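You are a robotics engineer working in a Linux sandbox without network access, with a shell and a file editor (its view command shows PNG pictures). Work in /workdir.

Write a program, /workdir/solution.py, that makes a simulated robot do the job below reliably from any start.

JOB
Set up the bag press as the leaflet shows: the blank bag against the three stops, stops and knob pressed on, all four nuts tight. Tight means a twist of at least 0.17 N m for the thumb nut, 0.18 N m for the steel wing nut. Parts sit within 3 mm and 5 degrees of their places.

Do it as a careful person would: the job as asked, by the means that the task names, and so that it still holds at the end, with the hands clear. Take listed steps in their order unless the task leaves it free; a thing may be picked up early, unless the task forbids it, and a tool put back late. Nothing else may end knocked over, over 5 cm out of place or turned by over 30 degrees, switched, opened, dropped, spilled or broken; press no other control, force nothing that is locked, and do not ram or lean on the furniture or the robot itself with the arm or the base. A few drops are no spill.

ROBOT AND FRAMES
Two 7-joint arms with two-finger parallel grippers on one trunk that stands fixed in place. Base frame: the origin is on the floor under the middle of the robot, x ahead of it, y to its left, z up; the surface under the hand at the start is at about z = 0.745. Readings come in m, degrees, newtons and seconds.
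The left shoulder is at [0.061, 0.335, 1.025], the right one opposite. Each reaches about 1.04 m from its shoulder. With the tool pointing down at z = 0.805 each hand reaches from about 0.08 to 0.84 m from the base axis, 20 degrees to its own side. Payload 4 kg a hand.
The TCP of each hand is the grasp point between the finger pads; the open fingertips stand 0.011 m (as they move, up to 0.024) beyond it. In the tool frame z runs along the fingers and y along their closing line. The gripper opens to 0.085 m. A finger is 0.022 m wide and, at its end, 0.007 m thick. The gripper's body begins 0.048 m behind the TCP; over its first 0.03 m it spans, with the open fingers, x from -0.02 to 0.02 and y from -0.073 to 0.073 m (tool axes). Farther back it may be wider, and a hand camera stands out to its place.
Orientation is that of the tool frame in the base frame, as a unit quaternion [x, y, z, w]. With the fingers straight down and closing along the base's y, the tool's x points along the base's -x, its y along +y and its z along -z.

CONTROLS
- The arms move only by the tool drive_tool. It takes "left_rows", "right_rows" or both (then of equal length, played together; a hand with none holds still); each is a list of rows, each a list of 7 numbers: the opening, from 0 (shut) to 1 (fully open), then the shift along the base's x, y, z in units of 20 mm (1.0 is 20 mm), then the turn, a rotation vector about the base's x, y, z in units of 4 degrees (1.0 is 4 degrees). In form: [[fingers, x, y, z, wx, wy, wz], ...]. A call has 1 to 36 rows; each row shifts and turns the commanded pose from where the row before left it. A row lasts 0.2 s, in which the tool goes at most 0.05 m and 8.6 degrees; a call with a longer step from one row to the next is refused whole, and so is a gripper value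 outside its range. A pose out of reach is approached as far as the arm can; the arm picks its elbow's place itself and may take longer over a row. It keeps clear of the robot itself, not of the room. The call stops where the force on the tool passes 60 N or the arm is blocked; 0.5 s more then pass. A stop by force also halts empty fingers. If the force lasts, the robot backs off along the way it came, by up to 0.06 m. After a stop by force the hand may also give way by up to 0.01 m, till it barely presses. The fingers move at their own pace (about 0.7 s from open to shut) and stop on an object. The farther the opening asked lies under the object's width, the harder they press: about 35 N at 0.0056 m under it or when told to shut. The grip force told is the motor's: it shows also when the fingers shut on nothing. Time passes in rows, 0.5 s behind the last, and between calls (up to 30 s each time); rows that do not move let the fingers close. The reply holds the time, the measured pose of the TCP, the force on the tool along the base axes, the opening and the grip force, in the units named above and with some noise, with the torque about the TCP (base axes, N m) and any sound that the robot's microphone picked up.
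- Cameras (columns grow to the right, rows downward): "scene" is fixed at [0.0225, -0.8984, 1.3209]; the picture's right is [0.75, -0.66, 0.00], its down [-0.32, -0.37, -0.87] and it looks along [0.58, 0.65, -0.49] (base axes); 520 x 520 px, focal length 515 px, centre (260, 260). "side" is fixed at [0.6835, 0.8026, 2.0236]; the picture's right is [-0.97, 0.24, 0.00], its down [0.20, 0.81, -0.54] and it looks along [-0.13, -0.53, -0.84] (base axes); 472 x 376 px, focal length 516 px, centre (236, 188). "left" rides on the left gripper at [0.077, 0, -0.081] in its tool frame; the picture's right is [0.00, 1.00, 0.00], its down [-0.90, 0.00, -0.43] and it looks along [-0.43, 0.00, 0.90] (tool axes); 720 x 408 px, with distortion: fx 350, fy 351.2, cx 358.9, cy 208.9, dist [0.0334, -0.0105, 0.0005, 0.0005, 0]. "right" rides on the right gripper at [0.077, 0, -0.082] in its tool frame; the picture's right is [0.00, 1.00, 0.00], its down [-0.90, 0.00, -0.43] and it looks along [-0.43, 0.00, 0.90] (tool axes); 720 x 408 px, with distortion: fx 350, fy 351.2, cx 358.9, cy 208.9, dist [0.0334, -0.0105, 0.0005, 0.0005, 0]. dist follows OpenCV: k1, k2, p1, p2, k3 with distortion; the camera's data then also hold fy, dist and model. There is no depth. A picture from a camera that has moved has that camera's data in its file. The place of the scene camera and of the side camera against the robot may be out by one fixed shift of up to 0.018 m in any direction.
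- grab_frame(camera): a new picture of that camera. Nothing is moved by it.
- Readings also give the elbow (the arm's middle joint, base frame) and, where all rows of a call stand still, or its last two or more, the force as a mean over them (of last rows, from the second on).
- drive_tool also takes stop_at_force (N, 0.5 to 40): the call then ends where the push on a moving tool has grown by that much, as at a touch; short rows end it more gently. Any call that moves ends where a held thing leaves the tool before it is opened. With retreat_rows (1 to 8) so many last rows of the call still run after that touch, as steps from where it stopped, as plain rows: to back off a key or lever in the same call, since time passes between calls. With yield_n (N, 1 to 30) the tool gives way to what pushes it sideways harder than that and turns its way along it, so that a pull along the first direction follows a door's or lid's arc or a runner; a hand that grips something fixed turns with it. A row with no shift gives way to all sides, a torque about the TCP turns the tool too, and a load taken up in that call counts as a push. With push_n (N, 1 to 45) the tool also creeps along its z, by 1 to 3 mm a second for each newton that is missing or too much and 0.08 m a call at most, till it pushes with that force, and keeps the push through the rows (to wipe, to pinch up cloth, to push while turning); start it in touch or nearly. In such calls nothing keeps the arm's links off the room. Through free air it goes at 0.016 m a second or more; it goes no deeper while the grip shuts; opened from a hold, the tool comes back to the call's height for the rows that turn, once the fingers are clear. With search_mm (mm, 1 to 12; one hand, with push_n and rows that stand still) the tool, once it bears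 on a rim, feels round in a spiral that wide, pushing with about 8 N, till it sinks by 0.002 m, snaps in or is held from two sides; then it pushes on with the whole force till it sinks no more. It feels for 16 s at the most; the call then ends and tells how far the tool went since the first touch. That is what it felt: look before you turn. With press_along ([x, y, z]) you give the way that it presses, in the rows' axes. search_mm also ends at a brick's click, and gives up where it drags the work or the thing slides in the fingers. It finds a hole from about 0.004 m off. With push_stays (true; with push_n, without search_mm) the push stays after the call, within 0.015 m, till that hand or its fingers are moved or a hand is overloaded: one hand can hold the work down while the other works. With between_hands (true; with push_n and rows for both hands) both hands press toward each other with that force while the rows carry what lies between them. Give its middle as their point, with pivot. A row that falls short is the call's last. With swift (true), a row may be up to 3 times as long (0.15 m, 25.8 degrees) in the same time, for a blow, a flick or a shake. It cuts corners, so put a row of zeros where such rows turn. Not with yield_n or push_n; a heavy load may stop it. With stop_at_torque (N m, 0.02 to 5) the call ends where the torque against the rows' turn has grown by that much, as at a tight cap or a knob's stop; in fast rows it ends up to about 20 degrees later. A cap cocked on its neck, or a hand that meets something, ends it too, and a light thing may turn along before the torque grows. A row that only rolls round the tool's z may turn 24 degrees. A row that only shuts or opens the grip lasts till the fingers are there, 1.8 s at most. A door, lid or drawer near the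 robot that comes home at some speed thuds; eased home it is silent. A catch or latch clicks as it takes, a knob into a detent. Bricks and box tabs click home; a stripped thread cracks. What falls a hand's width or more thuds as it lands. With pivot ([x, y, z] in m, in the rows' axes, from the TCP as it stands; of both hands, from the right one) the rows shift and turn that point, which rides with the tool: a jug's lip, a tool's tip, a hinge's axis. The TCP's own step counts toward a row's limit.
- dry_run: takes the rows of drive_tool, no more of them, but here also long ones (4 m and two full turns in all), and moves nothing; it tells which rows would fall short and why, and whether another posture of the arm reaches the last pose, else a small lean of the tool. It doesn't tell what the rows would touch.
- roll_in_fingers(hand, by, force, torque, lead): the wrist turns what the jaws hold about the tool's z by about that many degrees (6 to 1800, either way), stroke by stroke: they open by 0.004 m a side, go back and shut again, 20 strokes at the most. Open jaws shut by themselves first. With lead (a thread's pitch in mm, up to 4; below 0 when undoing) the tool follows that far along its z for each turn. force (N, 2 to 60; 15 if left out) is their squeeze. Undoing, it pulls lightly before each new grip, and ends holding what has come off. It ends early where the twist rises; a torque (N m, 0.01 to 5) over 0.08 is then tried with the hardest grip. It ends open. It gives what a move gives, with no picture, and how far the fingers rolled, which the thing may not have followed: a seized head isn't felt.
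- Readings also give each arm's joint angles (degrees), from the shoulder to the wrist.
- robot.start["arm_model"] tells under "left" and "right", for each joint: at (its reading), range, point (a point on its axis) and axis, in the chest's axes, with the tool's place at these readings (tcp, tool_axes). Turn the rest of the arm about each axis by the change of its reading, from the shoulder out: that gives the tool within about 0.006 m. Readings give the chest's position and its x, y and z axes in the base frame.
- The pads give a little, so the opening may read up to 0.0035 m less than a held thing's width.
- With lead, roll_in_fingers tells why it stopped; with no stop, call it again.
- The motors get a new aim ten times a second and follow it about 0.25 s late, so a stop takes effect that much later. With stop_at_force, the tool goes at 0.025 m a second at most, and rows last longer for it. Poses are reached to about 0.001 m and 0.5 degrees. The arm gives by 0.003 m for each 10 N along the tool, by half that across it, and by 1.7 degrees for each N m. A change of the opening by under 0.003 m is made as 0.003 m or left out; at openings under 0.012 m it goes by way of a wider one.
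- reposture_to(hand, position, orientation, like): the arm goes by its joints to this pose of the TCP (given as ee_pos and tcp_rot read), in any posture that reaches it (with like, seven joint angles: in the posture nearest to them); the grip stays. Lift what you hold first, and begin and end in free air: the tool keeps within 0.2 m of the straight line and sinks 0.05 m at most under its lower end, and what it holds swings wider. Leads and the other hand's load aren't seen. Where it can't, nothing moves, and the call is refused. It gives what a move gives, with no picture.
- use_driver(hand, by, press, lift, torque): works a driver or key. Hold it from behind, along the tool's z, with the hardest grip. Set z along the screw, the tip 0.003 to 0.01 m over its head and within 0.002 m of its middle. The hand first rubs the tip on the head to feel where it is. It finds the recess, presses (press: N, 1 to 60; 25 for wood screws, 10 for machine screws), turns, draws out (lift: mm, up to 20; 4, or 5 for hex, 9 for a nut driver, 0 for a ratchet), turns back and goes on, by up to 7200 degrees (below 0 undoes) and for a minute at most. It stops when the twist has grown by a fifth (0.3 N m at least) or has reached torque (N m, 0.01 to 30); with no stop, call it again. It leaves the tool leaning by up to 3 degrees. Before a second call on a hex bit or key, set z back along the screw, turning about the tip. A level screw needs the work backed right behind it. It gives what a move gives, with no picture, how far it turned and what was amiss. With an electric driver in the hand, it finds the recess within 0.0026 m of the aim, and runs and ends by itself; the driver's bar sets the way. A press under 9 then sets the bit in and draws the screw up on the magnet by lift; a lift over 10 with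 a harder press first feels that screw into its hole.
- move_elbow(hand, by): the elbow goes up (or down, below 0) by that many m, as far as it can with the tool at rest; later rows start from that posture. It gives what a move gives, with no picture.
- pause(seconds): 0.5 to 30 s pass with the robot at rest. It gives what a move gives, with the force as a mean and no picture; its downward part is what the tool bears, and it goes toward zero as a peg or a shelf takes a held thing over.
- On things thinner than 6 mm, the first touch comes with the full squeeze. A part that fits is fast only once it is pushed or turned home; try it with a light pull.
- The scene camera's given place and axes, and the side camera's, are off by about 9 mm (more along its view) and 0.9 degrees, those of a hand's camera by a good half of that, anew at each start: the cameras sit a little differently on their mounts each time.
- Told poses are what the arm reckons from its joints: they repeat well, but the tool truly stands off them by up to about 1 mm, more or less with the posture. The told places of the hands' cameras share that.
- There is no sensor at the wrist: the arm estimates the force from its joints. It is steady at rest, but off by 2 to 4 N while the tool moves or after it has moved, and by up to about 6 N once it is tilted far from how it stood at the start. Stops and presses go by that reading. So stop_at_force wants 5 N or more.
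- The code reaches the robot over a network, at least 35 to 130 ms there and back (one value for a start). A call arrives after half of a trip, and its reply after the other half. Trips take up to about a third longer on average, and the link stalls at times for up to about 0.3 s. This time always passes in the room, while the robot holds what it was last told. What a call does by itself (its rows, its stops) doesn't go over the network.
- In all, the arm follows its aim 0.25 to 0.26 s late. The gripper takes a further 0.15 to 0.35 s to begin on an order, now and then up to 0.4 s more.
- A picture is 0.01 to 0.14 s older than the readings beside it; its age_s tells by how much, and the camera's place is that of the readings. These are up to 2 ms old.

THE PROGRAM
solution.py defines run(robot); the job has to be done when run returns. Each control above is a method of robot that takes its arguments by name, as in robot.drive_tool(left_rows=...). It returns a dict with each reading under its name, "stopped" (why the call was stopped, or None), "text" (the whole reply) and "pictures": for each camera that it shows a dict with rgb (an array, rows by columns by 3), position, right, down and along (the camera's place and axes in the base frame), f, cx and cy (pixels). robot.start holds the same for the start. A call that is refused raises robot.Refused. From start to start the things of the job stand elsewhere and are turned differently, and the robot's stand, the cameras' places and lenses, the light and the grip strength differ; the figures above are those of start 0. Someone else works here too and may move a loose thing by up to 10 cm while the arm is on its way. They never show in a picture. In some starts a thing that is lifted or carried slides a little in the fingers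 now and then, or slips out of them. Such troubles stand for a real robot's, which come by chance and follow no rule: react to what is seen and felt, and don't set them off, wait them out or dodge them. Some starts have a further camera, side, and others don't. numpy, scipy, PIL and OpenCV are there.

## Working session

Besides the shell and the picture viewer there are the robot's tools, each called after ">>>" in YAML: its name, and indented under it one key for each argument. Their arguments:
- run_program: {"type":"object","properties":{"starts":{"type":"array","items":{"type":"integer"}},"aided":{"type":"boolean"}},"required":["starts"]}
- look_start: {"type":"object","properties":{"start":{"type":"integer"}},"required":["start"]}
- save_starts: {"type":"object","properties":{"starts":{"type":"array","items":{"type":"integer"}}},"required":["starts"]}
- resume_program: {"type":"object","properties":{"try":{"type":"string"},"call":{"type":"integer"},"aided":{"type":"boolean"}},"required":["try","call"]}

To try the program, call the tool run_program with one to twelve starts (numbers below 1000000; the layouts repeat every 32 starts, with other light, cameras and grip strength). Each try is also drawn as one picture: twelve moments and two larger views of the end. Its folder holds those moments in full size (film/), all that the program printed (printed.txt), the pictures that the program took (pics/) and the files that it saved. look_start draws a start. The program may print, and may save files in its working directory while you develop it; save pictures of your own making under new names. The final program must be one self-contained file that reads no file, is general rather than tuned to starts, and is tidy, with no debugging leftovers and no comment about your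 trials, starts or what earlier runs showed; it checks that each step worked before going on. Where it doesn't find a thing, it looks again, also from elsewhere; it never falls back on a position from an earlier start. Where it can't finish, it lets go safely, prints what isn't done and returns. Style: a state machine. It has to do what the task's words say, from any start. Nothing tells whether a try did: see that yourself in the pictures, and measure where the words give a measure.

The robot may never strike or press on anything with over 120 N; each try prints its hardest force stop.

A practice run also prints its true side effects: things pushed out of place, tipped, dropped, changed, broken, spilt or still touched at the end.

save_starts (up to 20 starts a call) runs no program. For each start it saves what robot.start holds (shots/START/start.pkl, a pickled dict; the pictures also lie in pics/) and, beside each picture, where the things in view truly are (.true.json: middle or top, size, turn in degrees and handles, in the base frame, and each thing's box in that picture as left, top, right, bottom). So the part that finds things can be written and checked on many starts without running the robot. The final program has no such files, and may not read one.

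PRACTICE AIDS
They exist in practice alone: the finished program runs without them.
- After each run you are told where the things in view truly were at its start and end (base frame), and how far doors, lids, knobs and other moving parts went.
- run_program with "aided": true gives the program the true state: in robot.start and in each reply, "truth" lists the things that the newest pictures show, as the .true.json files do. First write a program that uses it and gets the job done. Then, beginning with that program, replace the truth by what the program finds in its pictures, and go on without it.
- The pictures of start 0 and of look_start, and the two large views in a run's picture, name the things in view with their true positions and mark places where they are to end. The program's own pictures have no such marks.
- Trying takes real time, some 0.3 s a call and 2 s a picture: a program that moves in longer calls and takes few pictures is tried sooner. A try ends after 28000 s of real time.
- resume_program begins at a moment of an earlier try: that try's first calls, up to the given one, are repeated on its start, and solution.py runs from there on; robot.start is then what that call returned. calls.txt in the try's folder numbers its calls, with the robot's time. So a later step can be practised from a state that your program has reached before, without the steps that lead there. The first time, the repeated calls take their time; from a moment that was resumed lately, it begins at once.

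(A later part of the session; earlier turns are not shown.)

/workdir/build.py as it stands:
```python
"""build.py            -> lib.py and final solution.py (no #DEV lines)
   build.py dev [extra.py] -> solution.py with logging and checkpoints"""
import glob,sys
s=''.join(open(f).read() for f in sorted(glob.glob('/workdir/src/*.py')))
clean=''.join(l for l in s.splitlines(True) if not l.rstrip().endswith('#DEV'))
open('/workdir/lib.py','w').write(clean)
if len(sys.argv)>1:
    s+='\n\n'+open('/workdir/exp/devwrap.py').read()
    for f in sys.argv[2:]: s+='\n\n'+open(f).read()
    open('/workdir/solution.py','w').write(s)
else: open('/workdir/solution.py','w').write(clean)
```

```bash
cd /workdir && cat src/h_job.py | sed -n 1,380p
```

```text
# ---------------------------------------------------------------- the job

# Places to look at (mm, plate's frame), each with the yaw of the hand.
SURVEY = {"left": [(-330, -60, -90), (-330, 90, 0), (-330, -70, 0), (-330, 230, 90), (-350, 270, 0), (-330, -40, 90),
                   (-110, 30, 45), (-60, 230, 150)],
          "right": [(360, -80, -90), (380, 200, -90), (380, 210, 0), (380, 30, 0), (380, -120, 0), (360, -50, 90),
                    (20, 0, -45), (150, 230, -150)]}
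SEARCH_SPOTS = [(100, -160), (300, -130), (470, -130), (470, 60), (300, 60), (470, 260), (300, 260), (100, 60)]
SEARCH_YAWS = [-45, 45, 110]
PINS_OF = {PLATE: PLATE_PINS, BAR: BAR_PINS, SCREEN: SCREEN_PINS}
BAG_CONTACTS = np.array([(-145, 2.5, 0), (-141.5, -57.5, 0), (102.5, -57.5, 0)]) * MM
# Pushes on the bag: the contacts that each closes, its way, its spot on the opposite edge, and how far past the goal it aims (mm).
BAG_PUSHES = [([0], -X, (145, 0, 0), 2.5), ([0], -X, (145, -20, 0), 2.5), ([0], -X, (145, 20, 0), 1), ([1, 2], -Y, (-20, 57.5, 0), 2.5),
              ([1], -Y, (-137, 57.5, 0), 2.5), ([2], -Y, (99, 57.5, 0), 2.5), ([2], -Y, (135, 57.5, 0), 0)]
# Ways into a snug place: the corner that leads (mm), then the stations as pitch, roll, and the shift outward, forward and up (mm).
LEAD_INS = {BAR: ((105, 0), [(0, 4.5, -3.5, 0, 26), (0, 4.5, -3.5, 0, 15), (0, 4.5, 2, 0, 15), (0, 0, 2, 0, 15), (0, 0, 0, 0, 14)]),
            SQUEEGEE: ((56, 0), [(0, 5, -3.5, 0, 23), (0, 5, -3.5, 0, 13), (0, 5, 2, 0, 13), (0, 0, 2, 0, 13), (0, 0, 0, 0, 12)]),
            SCREEN: ((100, 95), [(4.5, 0, 0, -3, 22), (4.5, 0, 0, -3, 12), (4.5, 0, 0, 1, 12), (0, 0, 0, 1, 12), (0, 3, -3.5, 1, 12),
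                                 (0, 3, -3.5, 1, 4), (0, 3, 2.5, 1, 4), (0, 0, 2.5, 1, 4), (0, 0, 0, 1, 3)])}
THREAD_PITCH = 1 * MM
MOST_TROUBLES, MOST_ROUNDS, MOST_NUDGES = 8, 14, 12


class Trouble(Exception):
    """Something did not go as planned."""


class Step:
    """One part to be fitted: its place on its base, and how far above that place it first meets the base (mm).

    A part that has to be pressed or screwed home stays perched above its place till then.
    """

    def __init__(self, kind, base, spot, entry, perch=0.0, yaw=0.0):
        self.kind, self.base, self.spot = kind, base, placed(*np.multiply(spot, MM), yaw)
        self.entry, self.perch = entry * MM, perch * MM
        self.troubles = self.rounds = self.stagings = self.searches = self.nudges = 0

    def covers(self, points, margin):
        """Which of these points of the base lie under the part in its place, or within the margin round it."""
        points, corners = self.spot.inv(points)[..., :2], self.kind.shape.corners[:, :2]
        return ((points > corners.min(0) - margin) & (points < corners.max(0) + margin)).all(-1)

    def pins(self):
        """The shape of the base's pins at the part's place, or None."""
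        pins = [pin for pin in PINS_OF[self.base] if self.covers(pin.mean(0) * MM, 0.018)]
        return Shape(pins, step=0.7) if pins and self.kind is not BAG else None


def leaflet_steps():
    return ([Step(STOP, PLATE, (*xy, 0), 9, 3) for xy in STOP_PINS]
            + [Step(REST, PLATE, (*xy, 0), 14) for xy in REST_PLACES]
            + [Step(BLOCK, PLATE, (*xy, 0), 40) for xy in HINGE_STUDS]
            + [Step(BAR, PLATE, (0, 95, 0), 21)]
            + [Step(KEEPER, PLATE, (*xy, 21), 19) for xy in HINGE_STUDS]
            + [Step(THUMB_NUT, PLATE, (*xy, 30), 10, 6.5) for xy in HINGE_STUDS]
            + [Step(BAG, PLATE, (19.5, -1.2, 0), 18), Step(SCREEN, BAR, (0, -95.3, 3), 19)]
            + [Step(JAW, BAR, (*xy, 23), 21) for xy in BAR_STUDS]
            + [Step(WING_NUT, BAR, (*xy, 31.3), 12.7, 7, 90) for xy in BAR_STUDS]
            + [Step(KNOB, SCREEN, (0, -85, 20), 9, 3), Step(SQUEEGEE, PLATE, (0, SLOT_Y, 0), 18)])


class Job:
    """The state machine.  A state is a method that returns the next state, or raises Trouble."""

    def __init__(self, robot):
        self.robot, self.world, self.steps = robot, World(), leaflet_steps()
        self.arms = [Arm(robot, side) for side in ("left", "right")]
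        self.arm = self.thing = self.obstacle = self.transfer = self.target = self.lost = None
        self.holding = self.plate_in_doubt = False

    def run(self, state):
        while state:
            try:
                state = state()
            except (Trouble, self.robot.Refused) as trouble:
                print(f"{self.step.kind.name}: {trouble}")
                self.step.troubles += 1
                state = None if state == self.give_up else self.recover if self.step.troubles < MOST_TROUBLES else self.give_up

    @property
    def step(self):
        return self.steps[0]

    @property
    def goal(self):
        return self.world.one(self.step.base).pose @ self.step.spot

    @property
    def snapped(self):
        """Whether a snap was heard since the part was picked up."""
        return any("snap" in arm.news for arm in self.arms)

    def favouring(self, arm, by):
        return {other: by * (other is not arm) for other in self.arms}

    def nearest_arm(self, place):
        return min(self.arms, key=lambda arm: np.linalg.norm(arm.shoulder - place))

    # ------------------------------------------------------------ moving and looking

    def use(self, arm):
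        """Makes this the working arm, with the other one out of its way."""
        if self.arm not in (None, arm):
            self.park()
        self.arm = arm

    def park(self):
        self.go(Pose(self.arm.shoulder + 0.29 * X + 0.21 * self.arm.outward + 0.03 * Z, DOWN))

    def go(self, pose, opening=None):
        """Takes the hand, and what it holds, through free air to the pose."""
        arm, load = self.arm, self.thing if self.holding else None
        if opening is not None:
            arm.asked_opening = opening
        for attempt in range(3):
            way = route(self.world, arm, pose, load)
            if way and arm.move(*way, pace=0.028 if load else 0.045) and distance(arm.aim, arm.pose) < 6 * MM:
                arm.trim()
                arm.raise_elbow()
                return
            log("go failed", bool(way), arm.reply["stopped"], pose.p - arm.pose.p)  #DEV
            arm.take_pose_as_aim()
            self.check_hold()
            arm.raise_elbow()
            if attempt or not way:
                retreat = Pose(arm.shoulder + (0.36, 0, 0.09), tool_rotation(arm.yaw))
                arm.move(*route(self.world, arm, retreat, load) or [arm.aim.raised(0.05)])
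                arm.unwind()
        arm.missed.append(pose)
        raise Trouble("the arm found no way")

    def descend(self, above, below, force, pace):
        """Goes straight down from one pose to the other; tells whether it met nothing on the way."""
        return self.arm.move(above, below, pace=pace, stop_at_force=force)

    def check_hold(self):
        if self.holding and (self.arm.opening < self.transfer.width - 5 * MM or "left the tool" in self.arm.news):
            held = self.arm.pose @ self.thing.in_hand
            lowest = held(self.thing.shape.corners)[:, 2].min()
            self.thing.pose = held.raised(self.world.ground(held.p[None], self.thing)[0] - lowest)
            self.thing.rating, self.holding = 0.0, False
            raise Trouble("it slipped out of the fingers")

    def look_at(self, place, span, yaw=None, *but, along=Z):
        """Two views of the place, from a little apart."""
        arm, pose = self.arm, viewpoint(self.world, self.arm, place, span, yaw, *but, along=along)
        if not pose:
            raise Trouble("there is no view of it")
        self.go(pose, FULL_OPENING)
        views = [arm.look()]
        others = [pose.shifted(side * 0.05 * pose.R[:, 1]) for side in (1, -1)]
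        other = min(others, key=lambda it: arm.strain(it.p, it.R) - 99 * self.world.clearance(hand_boxes(FULL_OPENING), it))
        self.go(other if arm.strain(other.p, other.R) < np.inf else pose.raised(0.03))
        return views + [arm.look()]

    def tour(self, arm, spots, span):
        """Pictures of these spots; those that the arm cannot get to see are left out."""
        pictures = []
        for x, y, yaw in spots:
            target = self.world.plate.pose((x * MM, y * MM, 0.06 if abs(yaw) == 150 else -PLATE_THICKNESS))
            pose = viewpoint(self.world, arm, target, span, yaw, *self.world.riders(self.world.plate))
            if pose:
                self.use(arm)
                self.go(pose, FULL_OPENING)
                pictures.append(arm.picture())
        return pictures

    def sight_base(self, views):
        """Puts the step's base where these views show it; that cancels the errors of the arm and its camera."""
        base, pins = self.world.one(self.step.base), self.step.pins
        views = self.world.dress(views, base, *self.world.all(PINS))
        pose = slid_onto_edges(views, [base.shape, pins] if pins else [base.shape], base.pose, 8 * MM)
        if pins:
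            pose, score = centred_on_pins(views, pins, pose)
        else:
            pose = fit(views, base.shape, pose, (1.5, 1.5, 0.02, 0.01, 0.01, 0.1), (3, 2, 2))
            score = edge_score(views, base.shape, pose)
        log("base", ((pose @ self.step.spot).p - self.goal.p) / MM, score)  #DEV
        show("base", views[0], (pins or base.shape, pose))  #DEV
        if score < 0.4 - 0.04 * self.step.troubles:
            self.plate_in_doubt = True
            raise Trouble(f"the {base.kind.name} is not where it was seen")
        self.plate_in_doubt |= distance(pose, base.pose) > 4 * MM
        motion = pose @ base.pose.inv
        self.world.shift(base, motion)
        return motion

    def sight_in_place(self, views):
        """Tells whether these views show the part at the step's place or perched over it; if so, its pose is set."""
        thing, step = self.thing, self.step
        views = self.world.dress(views, thing)
        starts = [slid_onto_edges(views, [thing.shape], self.goal @ placed(z=rise, yaw=yaw), 4 * MM)
                  for rise in {0, step.perch} for yaw in (range(0, 180, 10) if step.kind is WING_NUT else [0])]
        fits = [fit(views, thing.shape, start, (2, 2, 2, 1.5, 1.5, 5), (6, 4, 3, 2, 2)) for start in starts]
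        seen = best(Thing(thing.kind, pose, edge_score(views, thing.shape, pose)) for pose in fits)
        log("in place", (seen.place - self.goal(thing.shape.centre)) / MM, rotation_vector(seen.pose.R @ self.goal.R.T), seen.rating, colour_score(views, thing.kind, seen.pose))  #DEV
        show("check", views[0], (thing.shape, seen.pose))  #DEV
        if seen.rating < 0.5 or not self.at_place(seen):
            return False
        thing.pose = seen.pose
        return True

    # ------------------------------------------------------------ states: finding things

    def find_plate(self):
        """Looks from where the hands start and from their easy postures, and then from both sides of the bench's middle."""
        views = [arm.view(self.robot.start["pictures"][arm.side]) for arm in self.arms]
        for ahead in (0, 0.44, 0.52):
            for arm in self.arms:
                arm.move(Pose(arm.shoulder + (ahead, 0, 0.09), tool_rotation(heading(arm.outward)))) if ahead else arm.unwind()
                views.append(arm.look())
            for view in views:
                view.grey = colour_cast(view.smooth[view.open_area > 0][::50])
            self.world.spot_plate(views)
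            if self.world.plate:
                return self.survey
        return self.give_up

    def survey(self):
        """Tours the bench with both cameras, calibrates them on those pictures, and finds all the things."""
        world, views = self.world, []
        for arm in self.arms:
            pictures = self.tour(arm, SURVEY[arm.side], 0.28)
            if not calibrate(arm, pictures):
                raise Trouble(f"the {arm.side} camera does not make out its fingers")
            bench = world.plate.pose(np.random.default_rng(0).uniform((0.26, -0.18, -0.018), (0.46, 0.37, -0.018), (300, 3)) * (-arm.outward[1], 1, 1))
            own = [arm.view(picture) for picture in pictures]
            arm.grey = colour_cast(np.vstack([view.sample(view.project(bench)[None])[0][view.sees(bench)] for view in own]))
            views += [arm.view(picture) for picture in pictures]
        world.spot_fixtures(views)
        world.spot_loose_things(views, LOOSE_KINDS)
        log_world(world)  #DEV
        return self.choose

    def choose(self):
        """Picks the part for the leaflet's next step."""
        world = self.world
        if not self.steps:
            return self.finish
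        if self.plate_in_doubt:
            return self.track_plate
        if self.lost:
            return self.search_nearby
        if world.open_hunches():
            return self.follow_hunch
        if not world.loose(self.step.kind):
            return self.search
        self.step.rounds += 1
        self.thing = min(world.loose(self.step.kind), key=lambda thing: (
            not self.at_place(thing), thing.rating > 0, not self.in_the_way(thing), thing.troubles, thing is not self.thing,
            thing.pose.tilt + 50 * np.linalg.norm(thing.place - self.goal.p)))
        if self.obstacle in world.things:
            self.thing = self.obstacle
        elif not self.in_the_way(self.thing):
            self.thing = next(filter(self.in_the_way, world.loose(*SMALL_KINDS)), self.thing)
        return self.inspect if self.step.rounds <= MOST_ROUNDS else self.give_up

    def in_the_way(self, thing):
        """Whether the thing lies at, under or next to the step's place."""
        return self.step.covers((self.world.one(self.step.base).pose.inv @ thing.pose)(thing.shape.points), 8 * MM).any()

    def at_place(self, thing):
        """Whether the thing sits at the step's place, or perches over it."""
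        if thing.kind is not self.step.kind:
            return False
        apart = thing.place - self.goal(thing.shape.centre)
        if thing.kind is BAG:
            return thing.pose.tilt < 20 and np.linalg.norm(apart) < 0.06
        pose = min((thing.pose @ same for same in thing.kind.same), key=lambda it: distance(it, self.goal))
        square = (np.linalg.norm(rotation_vector(pose.R @ self.goal.R.T)) < 5
                  and np.ptp((pose(thing.shape.corners) - self.goal(thing.shape.corners))[:, 2]) < 5 * MM)
        return (np.linalg.norm(apart[:2]) < 4.5 * MM and -3 * MM < apart[2] < self.step.perch + 3 * MM
                and (thing.pose.tilt < 9 if self.step.perch else square))

    def follow_hunch(self):
        """Takes a close look at the likeliest of the patches that were unclear from afar."""
        _, kinds, place = hunch = max(self.world.open_hunches(), key=lambda hunch: hunch[0])
        self.world.hunches = [other for other in self.world.hunches if other is not hunch]
        if viewpoint(self.world, self.nearest_arm(place), place, 0.17):
            self.use(self.nearest_arm(place))
            seen = self.world.spot_at(self.look_at(place, 0.17), kinds, place, SURE - 0.04 * self.step.searches)
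            log("hunch", place, seen and (seen.kind.name, seen.rating))  #DEV
        return self.choose

    def look_for(self, kind, tours, near=None):
        views = [arm.view(picture) for arm, spots in tours.items() for picture in self.tour(arm, spots, 0.26)]
        self.world.hunches = []
        for all_ways in (False, True) if near is None else (True, False):
            self.world.spot_loose_things(views, [kind], all_ways, near)
        log_world(self.world)  #DEV
        return self.choose

    def search_nearby(self):
        """Looks for a lost part round where it was last."""
        thing, self.lost = self.lost, None
        x, y, _ = self.world.plate.pose.inv(thing.place) / MM
        spots = [(x, y - 50, 0), (x, y + 50, 0), (x - 50, y, 90), (x + 50, y, -90)]
        return self.look_for(thing.kind, {self.nearest_arm(thing.place): spots}, thing.place)

    def search(self):
        """Looks for the missing part over the whole bench, from new sides each time."""
        if self.step.searches == len(SEARCH_YAWS):
            return self.give_up
        yaw = SEARCH_YAWS[self.step.searches]
        self.step.searches += 1
        return self.look_for(self.step.kind, {arm: [(x * -arm.outward[1], y, yaw * arm.outward[1]) for x, y in SEARCH_SPOTS] for arm in self.arms})

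    def next_transfer(self, arms):
        world, thing, step, goal = self.world, self.thing, self.step, self.goal
        if step.kind is BAG:
            goal = goal @ Pose((3 * MM, -51.5 * MM, 59 * MM), turn(X, 90))
        if thing.kind is not step.kind or thing is self.obstacle:
            transfer = plan_moving_aside(world, arms, thing)
        elif thing.kind is WING_NUT and abs(thing.pose.R[2, 1]) > 0.92:
            transfer = plan_righting(world, arms, thing)
        else:
            transfer = plan_transfer(world, arms, thing, goal, step.entry, 3 + step.stagings)
        return transfer or plan_rough_transfer(world, arms, thing)

    def inspect(self):
        """Takes a close look at the part, with the hand that is to pick it up."""
        thing, yaw = self.thing, None
        transfer = None if self.at_place(thing) else self.next_transfer(self.favouring(self.arm, 0.3))
        if transfer and thing.kind in SMALL_KINDS:
            yaw = yaw_and_lean((transfer.start @ transfer.take).R)[0]
        self.use(transfer.arm if transfer else self.nearest_arm(thing.place))
        views = self.look_at(thing.place, 0.15 + thing.shape.radius, yaw, thing, along=thing.telling_line)
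        if thing.kind is self.step.kind and self.in_the_way(thing) and self.sight_in_place(views):
            return self.fasten
        place, line = thing.place, thing.telling_line
        there = self.world.spot_again(views, thing)
        log("inspect", thing.kind.name, there and ((thing.place - place) / MM, thing.pose.p, thing.pose.yaw, thing.pose.tilt, thing.rating))  #DEV
        show("inspect", views[0], (thing.shape, thing.pose))  #DEV
        if not there:
            self.lost = thing
            raise Trouble("it is not where it was seen")
        if self.at_place(thing):
            return self.fasten
        return self.plan if np.linalg.norm(thing.place - place) < 0.03 and abs(thing.telling_line @ line) > 0.8 else self.choose

    def plan(self):
        """Plans the part's next transfer; if no hand gets at it, its nearest neighbour is to be moved first."""
        thing = self.thing
        self.transfer = self.next_transfer(self.favouring(self.arm, 2))
        if not self.transfer:
            self.obstacle = self.world.nearest_obstacle(thing)
            raise Trouble(f"no hand can take the {thing.kind.name}")
        log_transfer(self.transfer)  #DEV
        self.use(self.transfer.arm)
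        return self.sight_bar if thing.kind is SCREEN and self.transfer.final else self.grasp

    def sight_bar(self):
        """The screen will hide the bar from the hand that carries it, so that hand looks at the bar first."""
        transfer, bar = self.transfer, self.world.one(BAR)
        views = self.look_at(bar.place, 0.2, yaw_and_lean((transfer.goal @ transfer.hold).R)[0])
        transfer.goal = self.sight_base(views) @ transfer.goal
        return self.grasp

    # ------------------------------------------------------------ states: moving a part

    def grasp(self):
        """Makes sure from just above, if the part shows from there, that it has not been moved; takes it and lifts it."""
        arm, thing, transfer = self.arm, self.thing, self.transfer
        tool = transfer.start @ transfer.take
        back = way_out(tool)
        self.go(tool.shifted(0.035 * back), transfer.first_opening)
        views = self.world.dress([arm.look()], thing)
        seen = fit(views, thing.shape, transfer.start, (2, 2, 0.02, 0.02, 0.02, 1), (6, 4, 3, 2))
        log("pregrasp", (seen(thing.shape.centre) - thing.place) / MM, rotation_vector(seen.R @ transfer.start.R.T), edge_support(views, thing.shape, seen), edge_score(views, thing.shape, seen))  #DEV
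        show("pregrasp", views[0], (thing.shape, seen))  #DEV
        if thing.kind is not BAG and edge_support(views, thing.shape, seen)[1] > 20:
            if edge_score(views, thing.shape, seen) < 0.35:
                raise Trouble("it has been moved")
            tool = seen @ transfer.take
        if not (arm.move(tool.shifted(0.03 * back)) and arm.move(tool, pace=0.005, stop_at_force=12)):
            raise Trouble("the fingers met something on their way down")
```

```bash
cd /workdir && cat src/h_job.py | sed -n 380,730p
```

```text
            raise Trouble("the fingers met something on their way down")
        arm.set_opening(0 if transfer.rough else max(0, transfer.width - 8 * MM))
        log("gripped", arm.opening, transfer.width, (arm.pose.inv @ tool).p / MM)  #DEV
        if transfer.rough:
            transfer.width = max(arm.opening, 8 * MM)
        if not transfer.width - 4.5 * MM < arm.opening < max(transfer.width + 2.5 * MM, transfer.first_opening - 7.5 * MM):
            raise Trouble("the fingers did not shut on it")
        thing.in_hand = Pose((arm.pose.inv @ tool).p * (1, 0, 1)) @ transfer.hold.inv
        self.holding = True
        for any_arm in self.arms:
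            any_arm.news = ""
        arm.move(arm.aim.raised(0.045), pace=0.012)
        self.check_hold()
        return self.carry

    def sight_held(self, view):
        """Finds how the part sits in the fingers: as it was taken, unless the picture clearly shows that it slid."""
        thing = self.thing
        expected, axes = view.hand @ thing.in_hand, view.hand.R
        pose = fit([view], thing.shape, expected, (1, 0.05, 0.02, 0.02, 0.1, 0.02), (5, 3, 2, 2), axes)
        starts = [expected.turned(turn(axes[:, 1], angle), view.hand.p).shifted(-drop * Z) for angle in (-8, 0, 8) for drop in (0, 4 * MM)]
        slid = max((fit([view], thing.shape, start, (5, 0.05, 5, 0.05, 10, 0.05), (10, 6, 4, 3, 2, 2), axes) for start in starts),
                   key=lambda it: edge_score([view], thing.shape, it))
        scores = [edge_score([view], thing.shape, it) for it in (pose, slid)]
        log("held", *[(axes.T @ (it(thing.shape.centre) - expected(thing.shape.centre)) / MM, axes.T @ rotation_vector(it.R @ expected.R.T)) for it in (pose, slid)], scores)  #DEV
        clearly = scores[1] > scores[0] + 0.1 + 0.2 * ramp(distance(slid, pose), 4 * MM, 1.5 * MM)
        thing.in_hand = view.hand.inv @ (slid if clearly else pose)
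        show("held", view, (thing.shape, view.hand @ thing.in_hand))  #DEV
        if max(scores) < 0.25 or clearly and np.linalg.norm(rotation_vector(slid.R @ expected.R.T)) > 9:
            raise Trouble("it has twisted in the fingers")

    def carry(self):
        """Brings the part near its target, and looks at both."""
        arm, thing, transfer, step = self.arm, self.thing, self.transfer, self.step
        self.target = transfer.goal
        above = (self.target @ thing.in_hand.inv).raised(0.018 + step.entry * transfer.final)
        blind = thing.kind in (BAG, SCREEN) or not transfer.final
        base = self.world.one(step.base)
        self.go(above if blind else hover_pose(self.world, arm, thing, above, base.pose((step.pins or base.shape).points)))
        self.check_hold()
        if thing.kind is BAG:
            return self.lay_bag
        view = arm.look()
        if not transfer.rough:
            self.sight_held(view)
        if not transfer.final:
            step.stagings += 1
            return self.set_down
        thing.pose = view.hand @ thing.in_hand
        if not blind:
            self.target = self.sight_base([view]) @ self.target
        return self.seat

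    def set_down(self):
        """Lowers the part onto the mat, for a new grip or for the other hand."""
        tool = self.target @ self.thing.in_hand.inv
        self.go(tool.raised(0.015))
        self.check_hold()
        self.arm.move(tool.raised(-0.5 * MM), pace=0.004, stop_at_force=10)
        log("set down", (self.arm.pose.p - tool.p) / MM, self.arm.reply["stopped"])  #DEV
        self.release()
        self.obstacle = None
        return self.choose

    def seat(self):
        """Lowers the part onto its pins or into its place; where it bears on a rim, it feels for the way in."""
        arm, step, tool = self.arm, self.step, self.target @ self.thing.in_hand.inv
        above = tool.raised(step.entry + 0.01)
        self.go(above)
        self.check_hold()
        arm.move(above)
        if step.kind in LEAD_INS:
            tool = self.lead_in(tool, *LEAD_INS[step.kind])
        for attempt in range(5):
            height = arm.pose.p[2] - tool.p[2]
            if attempt == 0 or height > step.entry + 3 * MM:
                arm.move(tool.raised(-0.006), pace=0.0025, stop_at_force=7)
            else:
                arm.feel_down(12)
            log("seat", (arm.pose.p - tool.p) / MM, rotation_vector(arm.pose.R @ tool.R.T), arm.force, (arm.reply["stopped"] or "")[:50])  #DEV
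            self.check_hold()
            on_its_pins = attempt > 1 and step.entry - 6 * MM > height
            if arm.pose.p[2] - tool.p[2] < step.perch + (6.5 if on_its_pins else 1.5) * MM:
                self.release()
                return self.fasten
            if np.linalg.norm((arm.pose.p - tool.p)[:2]) > 8 * MM:
                break
        raise Trouble("it does not go down")

    def lead_in(self, tool, corner, stations):
        """Dips one edge in, slides it against its wall and levels the part; returns the pose for seating it."""
        across, away = self.target.R[:, 0], self.target.R[:, 1]
        side = 1 if self.target.inv(tool.p)[0] > 0 else -1
        pivot, height = self.target(np.r_[corner, 0] * (side, 1, 0) * MM), 0
        for pitch, roll, outward, forward, up in stations:
            leaning = tool.turned(turn(across, -pitch) @ turn(away, side * roll), pivot)
            pose = leaning.shifted((side * outward * across + forward * away + up * Z) * MM)
            if up > height - 2:
                self.arm.move(pose, pace=0.002, swing=1.2)
            elif not self.arm.move(pose, pace=0.003, stop_at_force=8):
                raise Trouble("it meets something on its way in")
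            log("lead", (self.arm.pose.p - pose.p) / MM, self.arm.force)  #DEV
            height = up
        return pose.raised(-height * MM)

    def release(self):
        arm = self.arm
        self.thing.pose, self.holding = arm.pose @ self.thing.in_hand, False
        arm.set_opening(self.transfer.last_opening)
        if not arm.move(arm.aim.shifted(0.04 * way_out(arm.aim)), pace=0.015):
            arm.take_pose_as_aim()

    def lay_bag(self):
        """Stands the bag just behind the front stops, and lowers it onto its back with the far finger.

        The bag buckles under less than a force stop feels, so it goes down in short steps till the hand lags.
        """
        arm, bag = self.arm, self.thing
        tool, foot, top = self.target @ bag.in_hand.inv, *self.target(np.outer((-57.5, 57.5), Y) * MM)
        across = self.goal.R[:, 0]
        for rise in np.arange(18, -1, -2) * MM:
            arm.move(tool.raised(rise), pace=0.006)
            log("lower", rise / MM, (arm.pose.p - arm.aim.p) / MM, arm.force)  #DEV
            if arm.pose.p[2] - arm.aim.p[2] > 2 * MM:
                rise = arm.pose.p[2] - tool.p[2] + MM
                break
        arm.move(tool.raised(rise), tool.raised(rise).turned(turn(across, -10), foot), pace=0.006, swing=3)
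        self.holding = False
        arm.set_opening(0.022)
        along = (tool.p - top) @ across * across
        arc = [Pose(foot + turn(across, -angle) @ (top - foot) + along - 0.011 * self.goal.R[:, 1] - (fingertip(0.022) - 0.014) * tool.R[:, 2], tool.R)
               for angle in range(20, 61, 5)]
        arm.move(*arc, pace=0.008, swing=3)
        arm.move(arm.aim.shifted(0.02 * self.goal.R[:, 1]), arm.aim.shifted(0.025 * self.goal.R[:, 1] + 0.04 * Z), pace=0.006)
        bag.pose = self.goal.shifted(3 * MM * across)
        return self.align_bag

    # ------------------------------------------------------------ states: making a part fast

    def fasten(self):
        return {STOP: self.press, KNOB: self.press, THUMB_NUT: self.screw_thumb_nut, WING_NUT: self.screw_wing_nut,
                BAG: self.align_bag}.get(self.step.kind, self.check)

    def press(self):
        """Presses the part home with the shut fingertips, listening for its snap."""
        thing = self.thing
        top = np.r_[thing.pose.p[:2], self.goal(thing.shape.corners)[:, 2].max()]
        stance = fingertip_stance(self.world, self.favouring(self.arm, 1), top, thing)
        if not stance:
            raise Trouble("no hand can press it")
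        arm, pose = stance
        self.use(arm)
        self.go(pose.raised(0.015), 0)
        self.descend(pose.raised(0.014), pose.raised(-0.045), 40, 0.003)
        left = abs(arm.pose.p[2] - pose.p[2])
        if not self.snapped and left < self.step.perch + MM:
            arm.move(pose.raised(-0.037), pace=0.003)
        log("pressed", (arm.pose.p - pose.p) / MM, arm.force, self.snapped)  #DEV
        arm.move(pose.raised(0.03))
        if left > (self.step.perch + MM if self.snapped else 1.2 * MM * (self.step.troubles > 1)):
            raise Trouble("it is not home")
        thing.pose = Pose(np.r_[thing.pose.p[:2], self.goal.p[2]], self.goal.R)
        return self.check

    def begin_strokes(self, height, opening, carried):
        """Strokes round the nut as it will sit in the end, and how far above that it is now."""
        nut = self.thing
        rise = np.clip(nut.pose.p[2] - self.goal.p[2], 0, self.step.perch)
        nut.pose = placed(*nut.pose.p[:2], self.goal.p[2], nut.pose.yaw)
        strokes = plan_strokes(self.world, self.favouring(self.arm, 1), nut, height, opening, carried)
        if not strokes:
            raise Trouble("no hand can turn it")
        log("strokes", strokes.arm.side, strokes.lean, strokes.first, strokes.last, rise / MM)  #DEV
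        self.use(strokes.arm)
        return strokes, rise

    def straddle(self, strokes, yaw, rise, opening):
        """Brings the open fingers down round the nut."""
        self.go(strokes.at(yaw, 0.034), opening)
        if not self.descend(strokes.at(yaw, 0.032), strokes.at(yaw, rise), 12, 0.005):
            raise Trouble("the fingers met something on their way down")

    def screw_thumb_nut(self):
        """Turns the nut with the hardest grip, stroke by stroke, till it stands and its corners force the fingers apart."""
        strokes, rise = self.begin_strokes(6.5 * MM, 0.034, True)
        arm, first, last = self.arm, strokes.first, strokes.last
        self.straddle(strokes, first, rise, 0.034)
        while rise > -6 * THREAD_PITCH:
            arm.set_opening(0.015)
            if abs(arm.opening - 0.023) > 3 * MM:
                raise Trouble("the fingers did not shut on it")
            openings = []
            for start, end in itertools.pairwise([first, *np.linspace(last, last + 44, 5 if rise < MM else 1)[::-1]]):
                strokes.sweep(start, end, max(rise, 0))
                openings.append(arm.opening)
            log("stroke", rise / MM, (arm.pose.p - arm.aim.p) / MM, arm.force, np.round(np.array(openings) / MM, 1))  #DEV
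            arm.set_opening(0.034)
            if (openings - np.minimum.accumulate(openings)).max() > 0.6 * MM:
                arm.move(arm.aim.raised(0.04), pace=0.015)
                return self.check
            rise -= (first - last) / 360 * THREAD_PITCH
            strokes.sweep(last, first, max(rise, 0))
        raise Trouble("it does not get tight")

    def screw_wing_nut(self):
        """Drives the wings round between the nearly shut fingers, half a turn a time, till the twist rises twice running."""
        strokes, rise = self.begin_strokes(10 * MM, 0.047, False)
        arm, wings, last, tight = self.arm, self.thing.pose.yaw, strokes.last + 15, 0

        def entry():
            return strokes.first - (strokes.first - wings) % 180

        yaw = entry()
        self.straddle(strokes, yaw, rise, 0.03)
        while rise > -5 * THREAD_PITCH:
            arm.set_opening(0.02)
            if arm.opening > 0.026:
                raise Trouble("the wings lie across the fingers")
            through = strokes.sweep(yaw, last, max(rise, 0), rise < 2.3 * MM, stop_at_torque=0.4)
            log("stroke", rise / MM, yaw, arm.yaw, (arm.pose.p - arm.aim.p) / MM, arm.force, arm.torque, (arm.reply["stopped"] or "")[:60])  #DEV
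            for _ in range(0 if through else 5):
                if arm.torque[2] < 0.42:
                    arm.move(strokes.at(arm.yaw - 3, max(rise, 0)))
                    log("   on", arm.torque[2], arm.opening)  #DEV
            rise -= max(yaw - arm.yaw - 35, 0) / 360 * THREAD_PITCH
            wings, twist = arm.yaw + 35, arm.let_go(0.047)
            log("   twist", twist)  #DEV
            tight = tight + 1 if twist > 0.26 else 0
            if tight == 2:
                arm.move(arm.aim.raised(0.04), pace=0.015)
                self.thing.pose = placed(*self.thing.pose.p, wings)
                return self.check
            strokes.sweep(arm.yaw, entry(), max(rise, 0))
            yaw = entry()
        raise Trouble("it does not get tight")

    def align_bag(self):
        """Measures the gaps between the bag and the three stops."""
        world, bag = self.world, self.thing
        views = self.look_at(self.goal.p, 0.3, 0, bag)
        world.track_stops(views)
        views = world.dress(views, bag)
        guesses = [placed(*bag.pose.p[:2], PLATE_LEVEL, bag.pose.yaw)] + [self.goal @ placed(yaw=yaw) for yaw in range(-9, 10, 3)]
        starts = [slid_onto_edges(views, [bag.shape], pose, 0.022) for pose in guesses]
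        seen = best(sighting(views, BAG, fit(views, bag.shape, start, (4, 4, 0.05, 0.02, 0.02, 4), (8, 5, 3, 2, 2))) for start in starts)
        log("bag", (self.goal.inv @ seen.pose).p / MM, (self.goal.inv @ seen.pose).yaw, seen.rating)  #DEV
        show("bag", views[0], (bag.shape, seen.pose), (THREE_STOPS_SHAPE, world.plate.pose))  #DEV
        if seen.rating < SURE:
            raise Trouble("it does not lie flat on the plate")
        bag.pose = seen.pose
        return self.nudge_bag if self.bag_gaps().max() > (0.3 + 0.15 * self.step.nudges) * MM else self.next_step

    def bag_gaps(self):
        """How far the bag stands off the left stop and off the two front stops."""
        moved = (self.goal.inv @ self.thing.pose)(BAG_CONTACTS) - BAG_CONTACTS
        return moved[(0, 1, 2), (0, 1, 1)]

    def nudge_bag(self):
        """Closes the widest gap that a hand gets at: the shut fingertips push the bag's opposite edge, till it bears lightly."""
        bag, gaps, pad = self.thing, self.bag_gaps(), 6.65 * MM
        self.step.nudges += 1
        for contacts, inward, spot, past in sorted(BAG_PUSHES, key=lambda push: -gaps[push[0]].sum()):
            edge = np.multiply(spot, MM)
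            start = bag.pose(edge - (pad + 2 * MM) * inward)
            reach = self.goal.R @ inward * ((edge - self.goal.inv(start)) @ inward - pad + past * MM)
            stance = gaps[contacts].max() > 0 and fingertip_stance(self.world, self.favouring(self.arm, 2), start, bag, reach=reach)
            if stance and self.step.nudges < MOST_NUDGES:
                arm, pose = stance
                self.use(arm)
                self.go(pose.raised(0.015), 0)
                arm.move(pose.raised(0.014), pose.raised(-2 * MM), pace=0.004)
                pose = pose.raised(arm.pose.p[2] - pose.p[2] - 0.7 * MM)
                arm.move(pose, pose.shifted(reach), pace=0.002)
                log("nudged", spot, reach / MM, (arm.pose.p - arm.aim.p) / MM, (pose.p[2] - stance[1].p[2]) / MM, arm.force)  #DEV
                arm.move(pose.shifted(reach - 2 * MM * unit(reach)), pose.raised(0.045), pace=0.01)
                return self.align_bag
        raise Trouble("it does not come to lie against the stops")

    # ------------------------------------------------------------ states: checking, recovering, ending

    def check(self):
        """Looks whether the part sits at its place; if not, it finds out how else the part lies."""
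        thing = self.thing
        views = self.look_at(thing.place, 0.15 + thing.shape.radius, None, thing)
        if not self.sight_in_place(views):
            self.lost = None if self.world.spot_again(views, thing) else thing
            self.plate_in_doubt = True
            raise Trouble("it does not sit at its place")
        return self.next_step

    def next_step(self):
        thing, goal = self.thing, self.goal
        self.plate_in_doubt |= np.linalg.norm((thing.pose.p - goal.p)[:2]) > 3 * MM
        thing.pose = placed(*goal.p, thing.pose.yaw if thing.kind is WING_NUT else goal.yaw)
        thing.base, self.obstacle = self.world.one(self.step.base), None
        done = self.steps.pop(0)
        return self.recheck_bag if done.kind is SQUEEGEE or done.kind is SCREEN and done.troubles else self.choose

    def recheck_bag(self):
        """Takes up the bag's step again: the bag lies loose, and the work above it may have shifted it."""
        self.steps.insert(0, next(step for step in leaflet_steps() if step.kind is BAG))
        self.thing = self.world.one(BAG)
        self.thing.base = None
        return self.align_bag

    def track_plate(self):
        """Looks whether the plate has been shifted."""
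        self.plate_in_doubt = False
        self.world.track_plate(self.look_at(self.world.plate.pose.p, 0.36, None, *self.world.all(BAG, SCREEN)))
        return self.choose

    def recover(self):
        """Frees the hand, setting down what it holds, so that the step can begin anew."""
        arm, thing = self.arm, self.thing
        if not self.world.all(PINS):
            return self.survey if self.world.plate else self.find_plate
        if thing:
            thing.troubles += 1
        self.plate_in_doubt |= self.step.troubles % 3 == 2
        arm.take_pose_as_aim()
        if self.holding:
            arm.move(arm.aim.raised(0.05), pace=0.015)
            self.check_hold()
            self.target = plan_putting_aside(self.world, arm, thing)
            if self.target:
                return self.set_down
            return self.give_up
        if self.world.clearance(hand_boxes(arm.opening), arm.pose) < 0.01:
            arm.set_opening(min(arm.opening + 2 * PLAY, FULL_OPENING))
            arm.move(arm.aim.raised(0.04), pace=0.015)
        return self.choose

    def give_up(self):
        """Lets go of what is held where it touches down, and tells what is not done."""
        print("Not done:", ", ".join(step.kind.name for step in self.steps))
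        if self.holding:
            self.arm.move(self.arm.aim.raised(MAT_LEVEL - self.arm.aim.p[2]), pace=0.005, stop_at_force=8)
            self.release()
        if self.arm:
            self.park()

    def finish(self):
        self.park()
        print("The bag press is set up.")


def run(robot):
    job = Job(robot)
    job.run(job.find_plate)
```

```bash
cd /workdir && echo '{"real":4800,"troubles":14}' > tmp/conf.json; python3 build.py dev && wc -l solution.py && cp -r src tmp/src_055 && df -h /workdir | tail -1
```

```text
2805 solution.py
/dev/vda        252G  9.4G   72G  12% /
```

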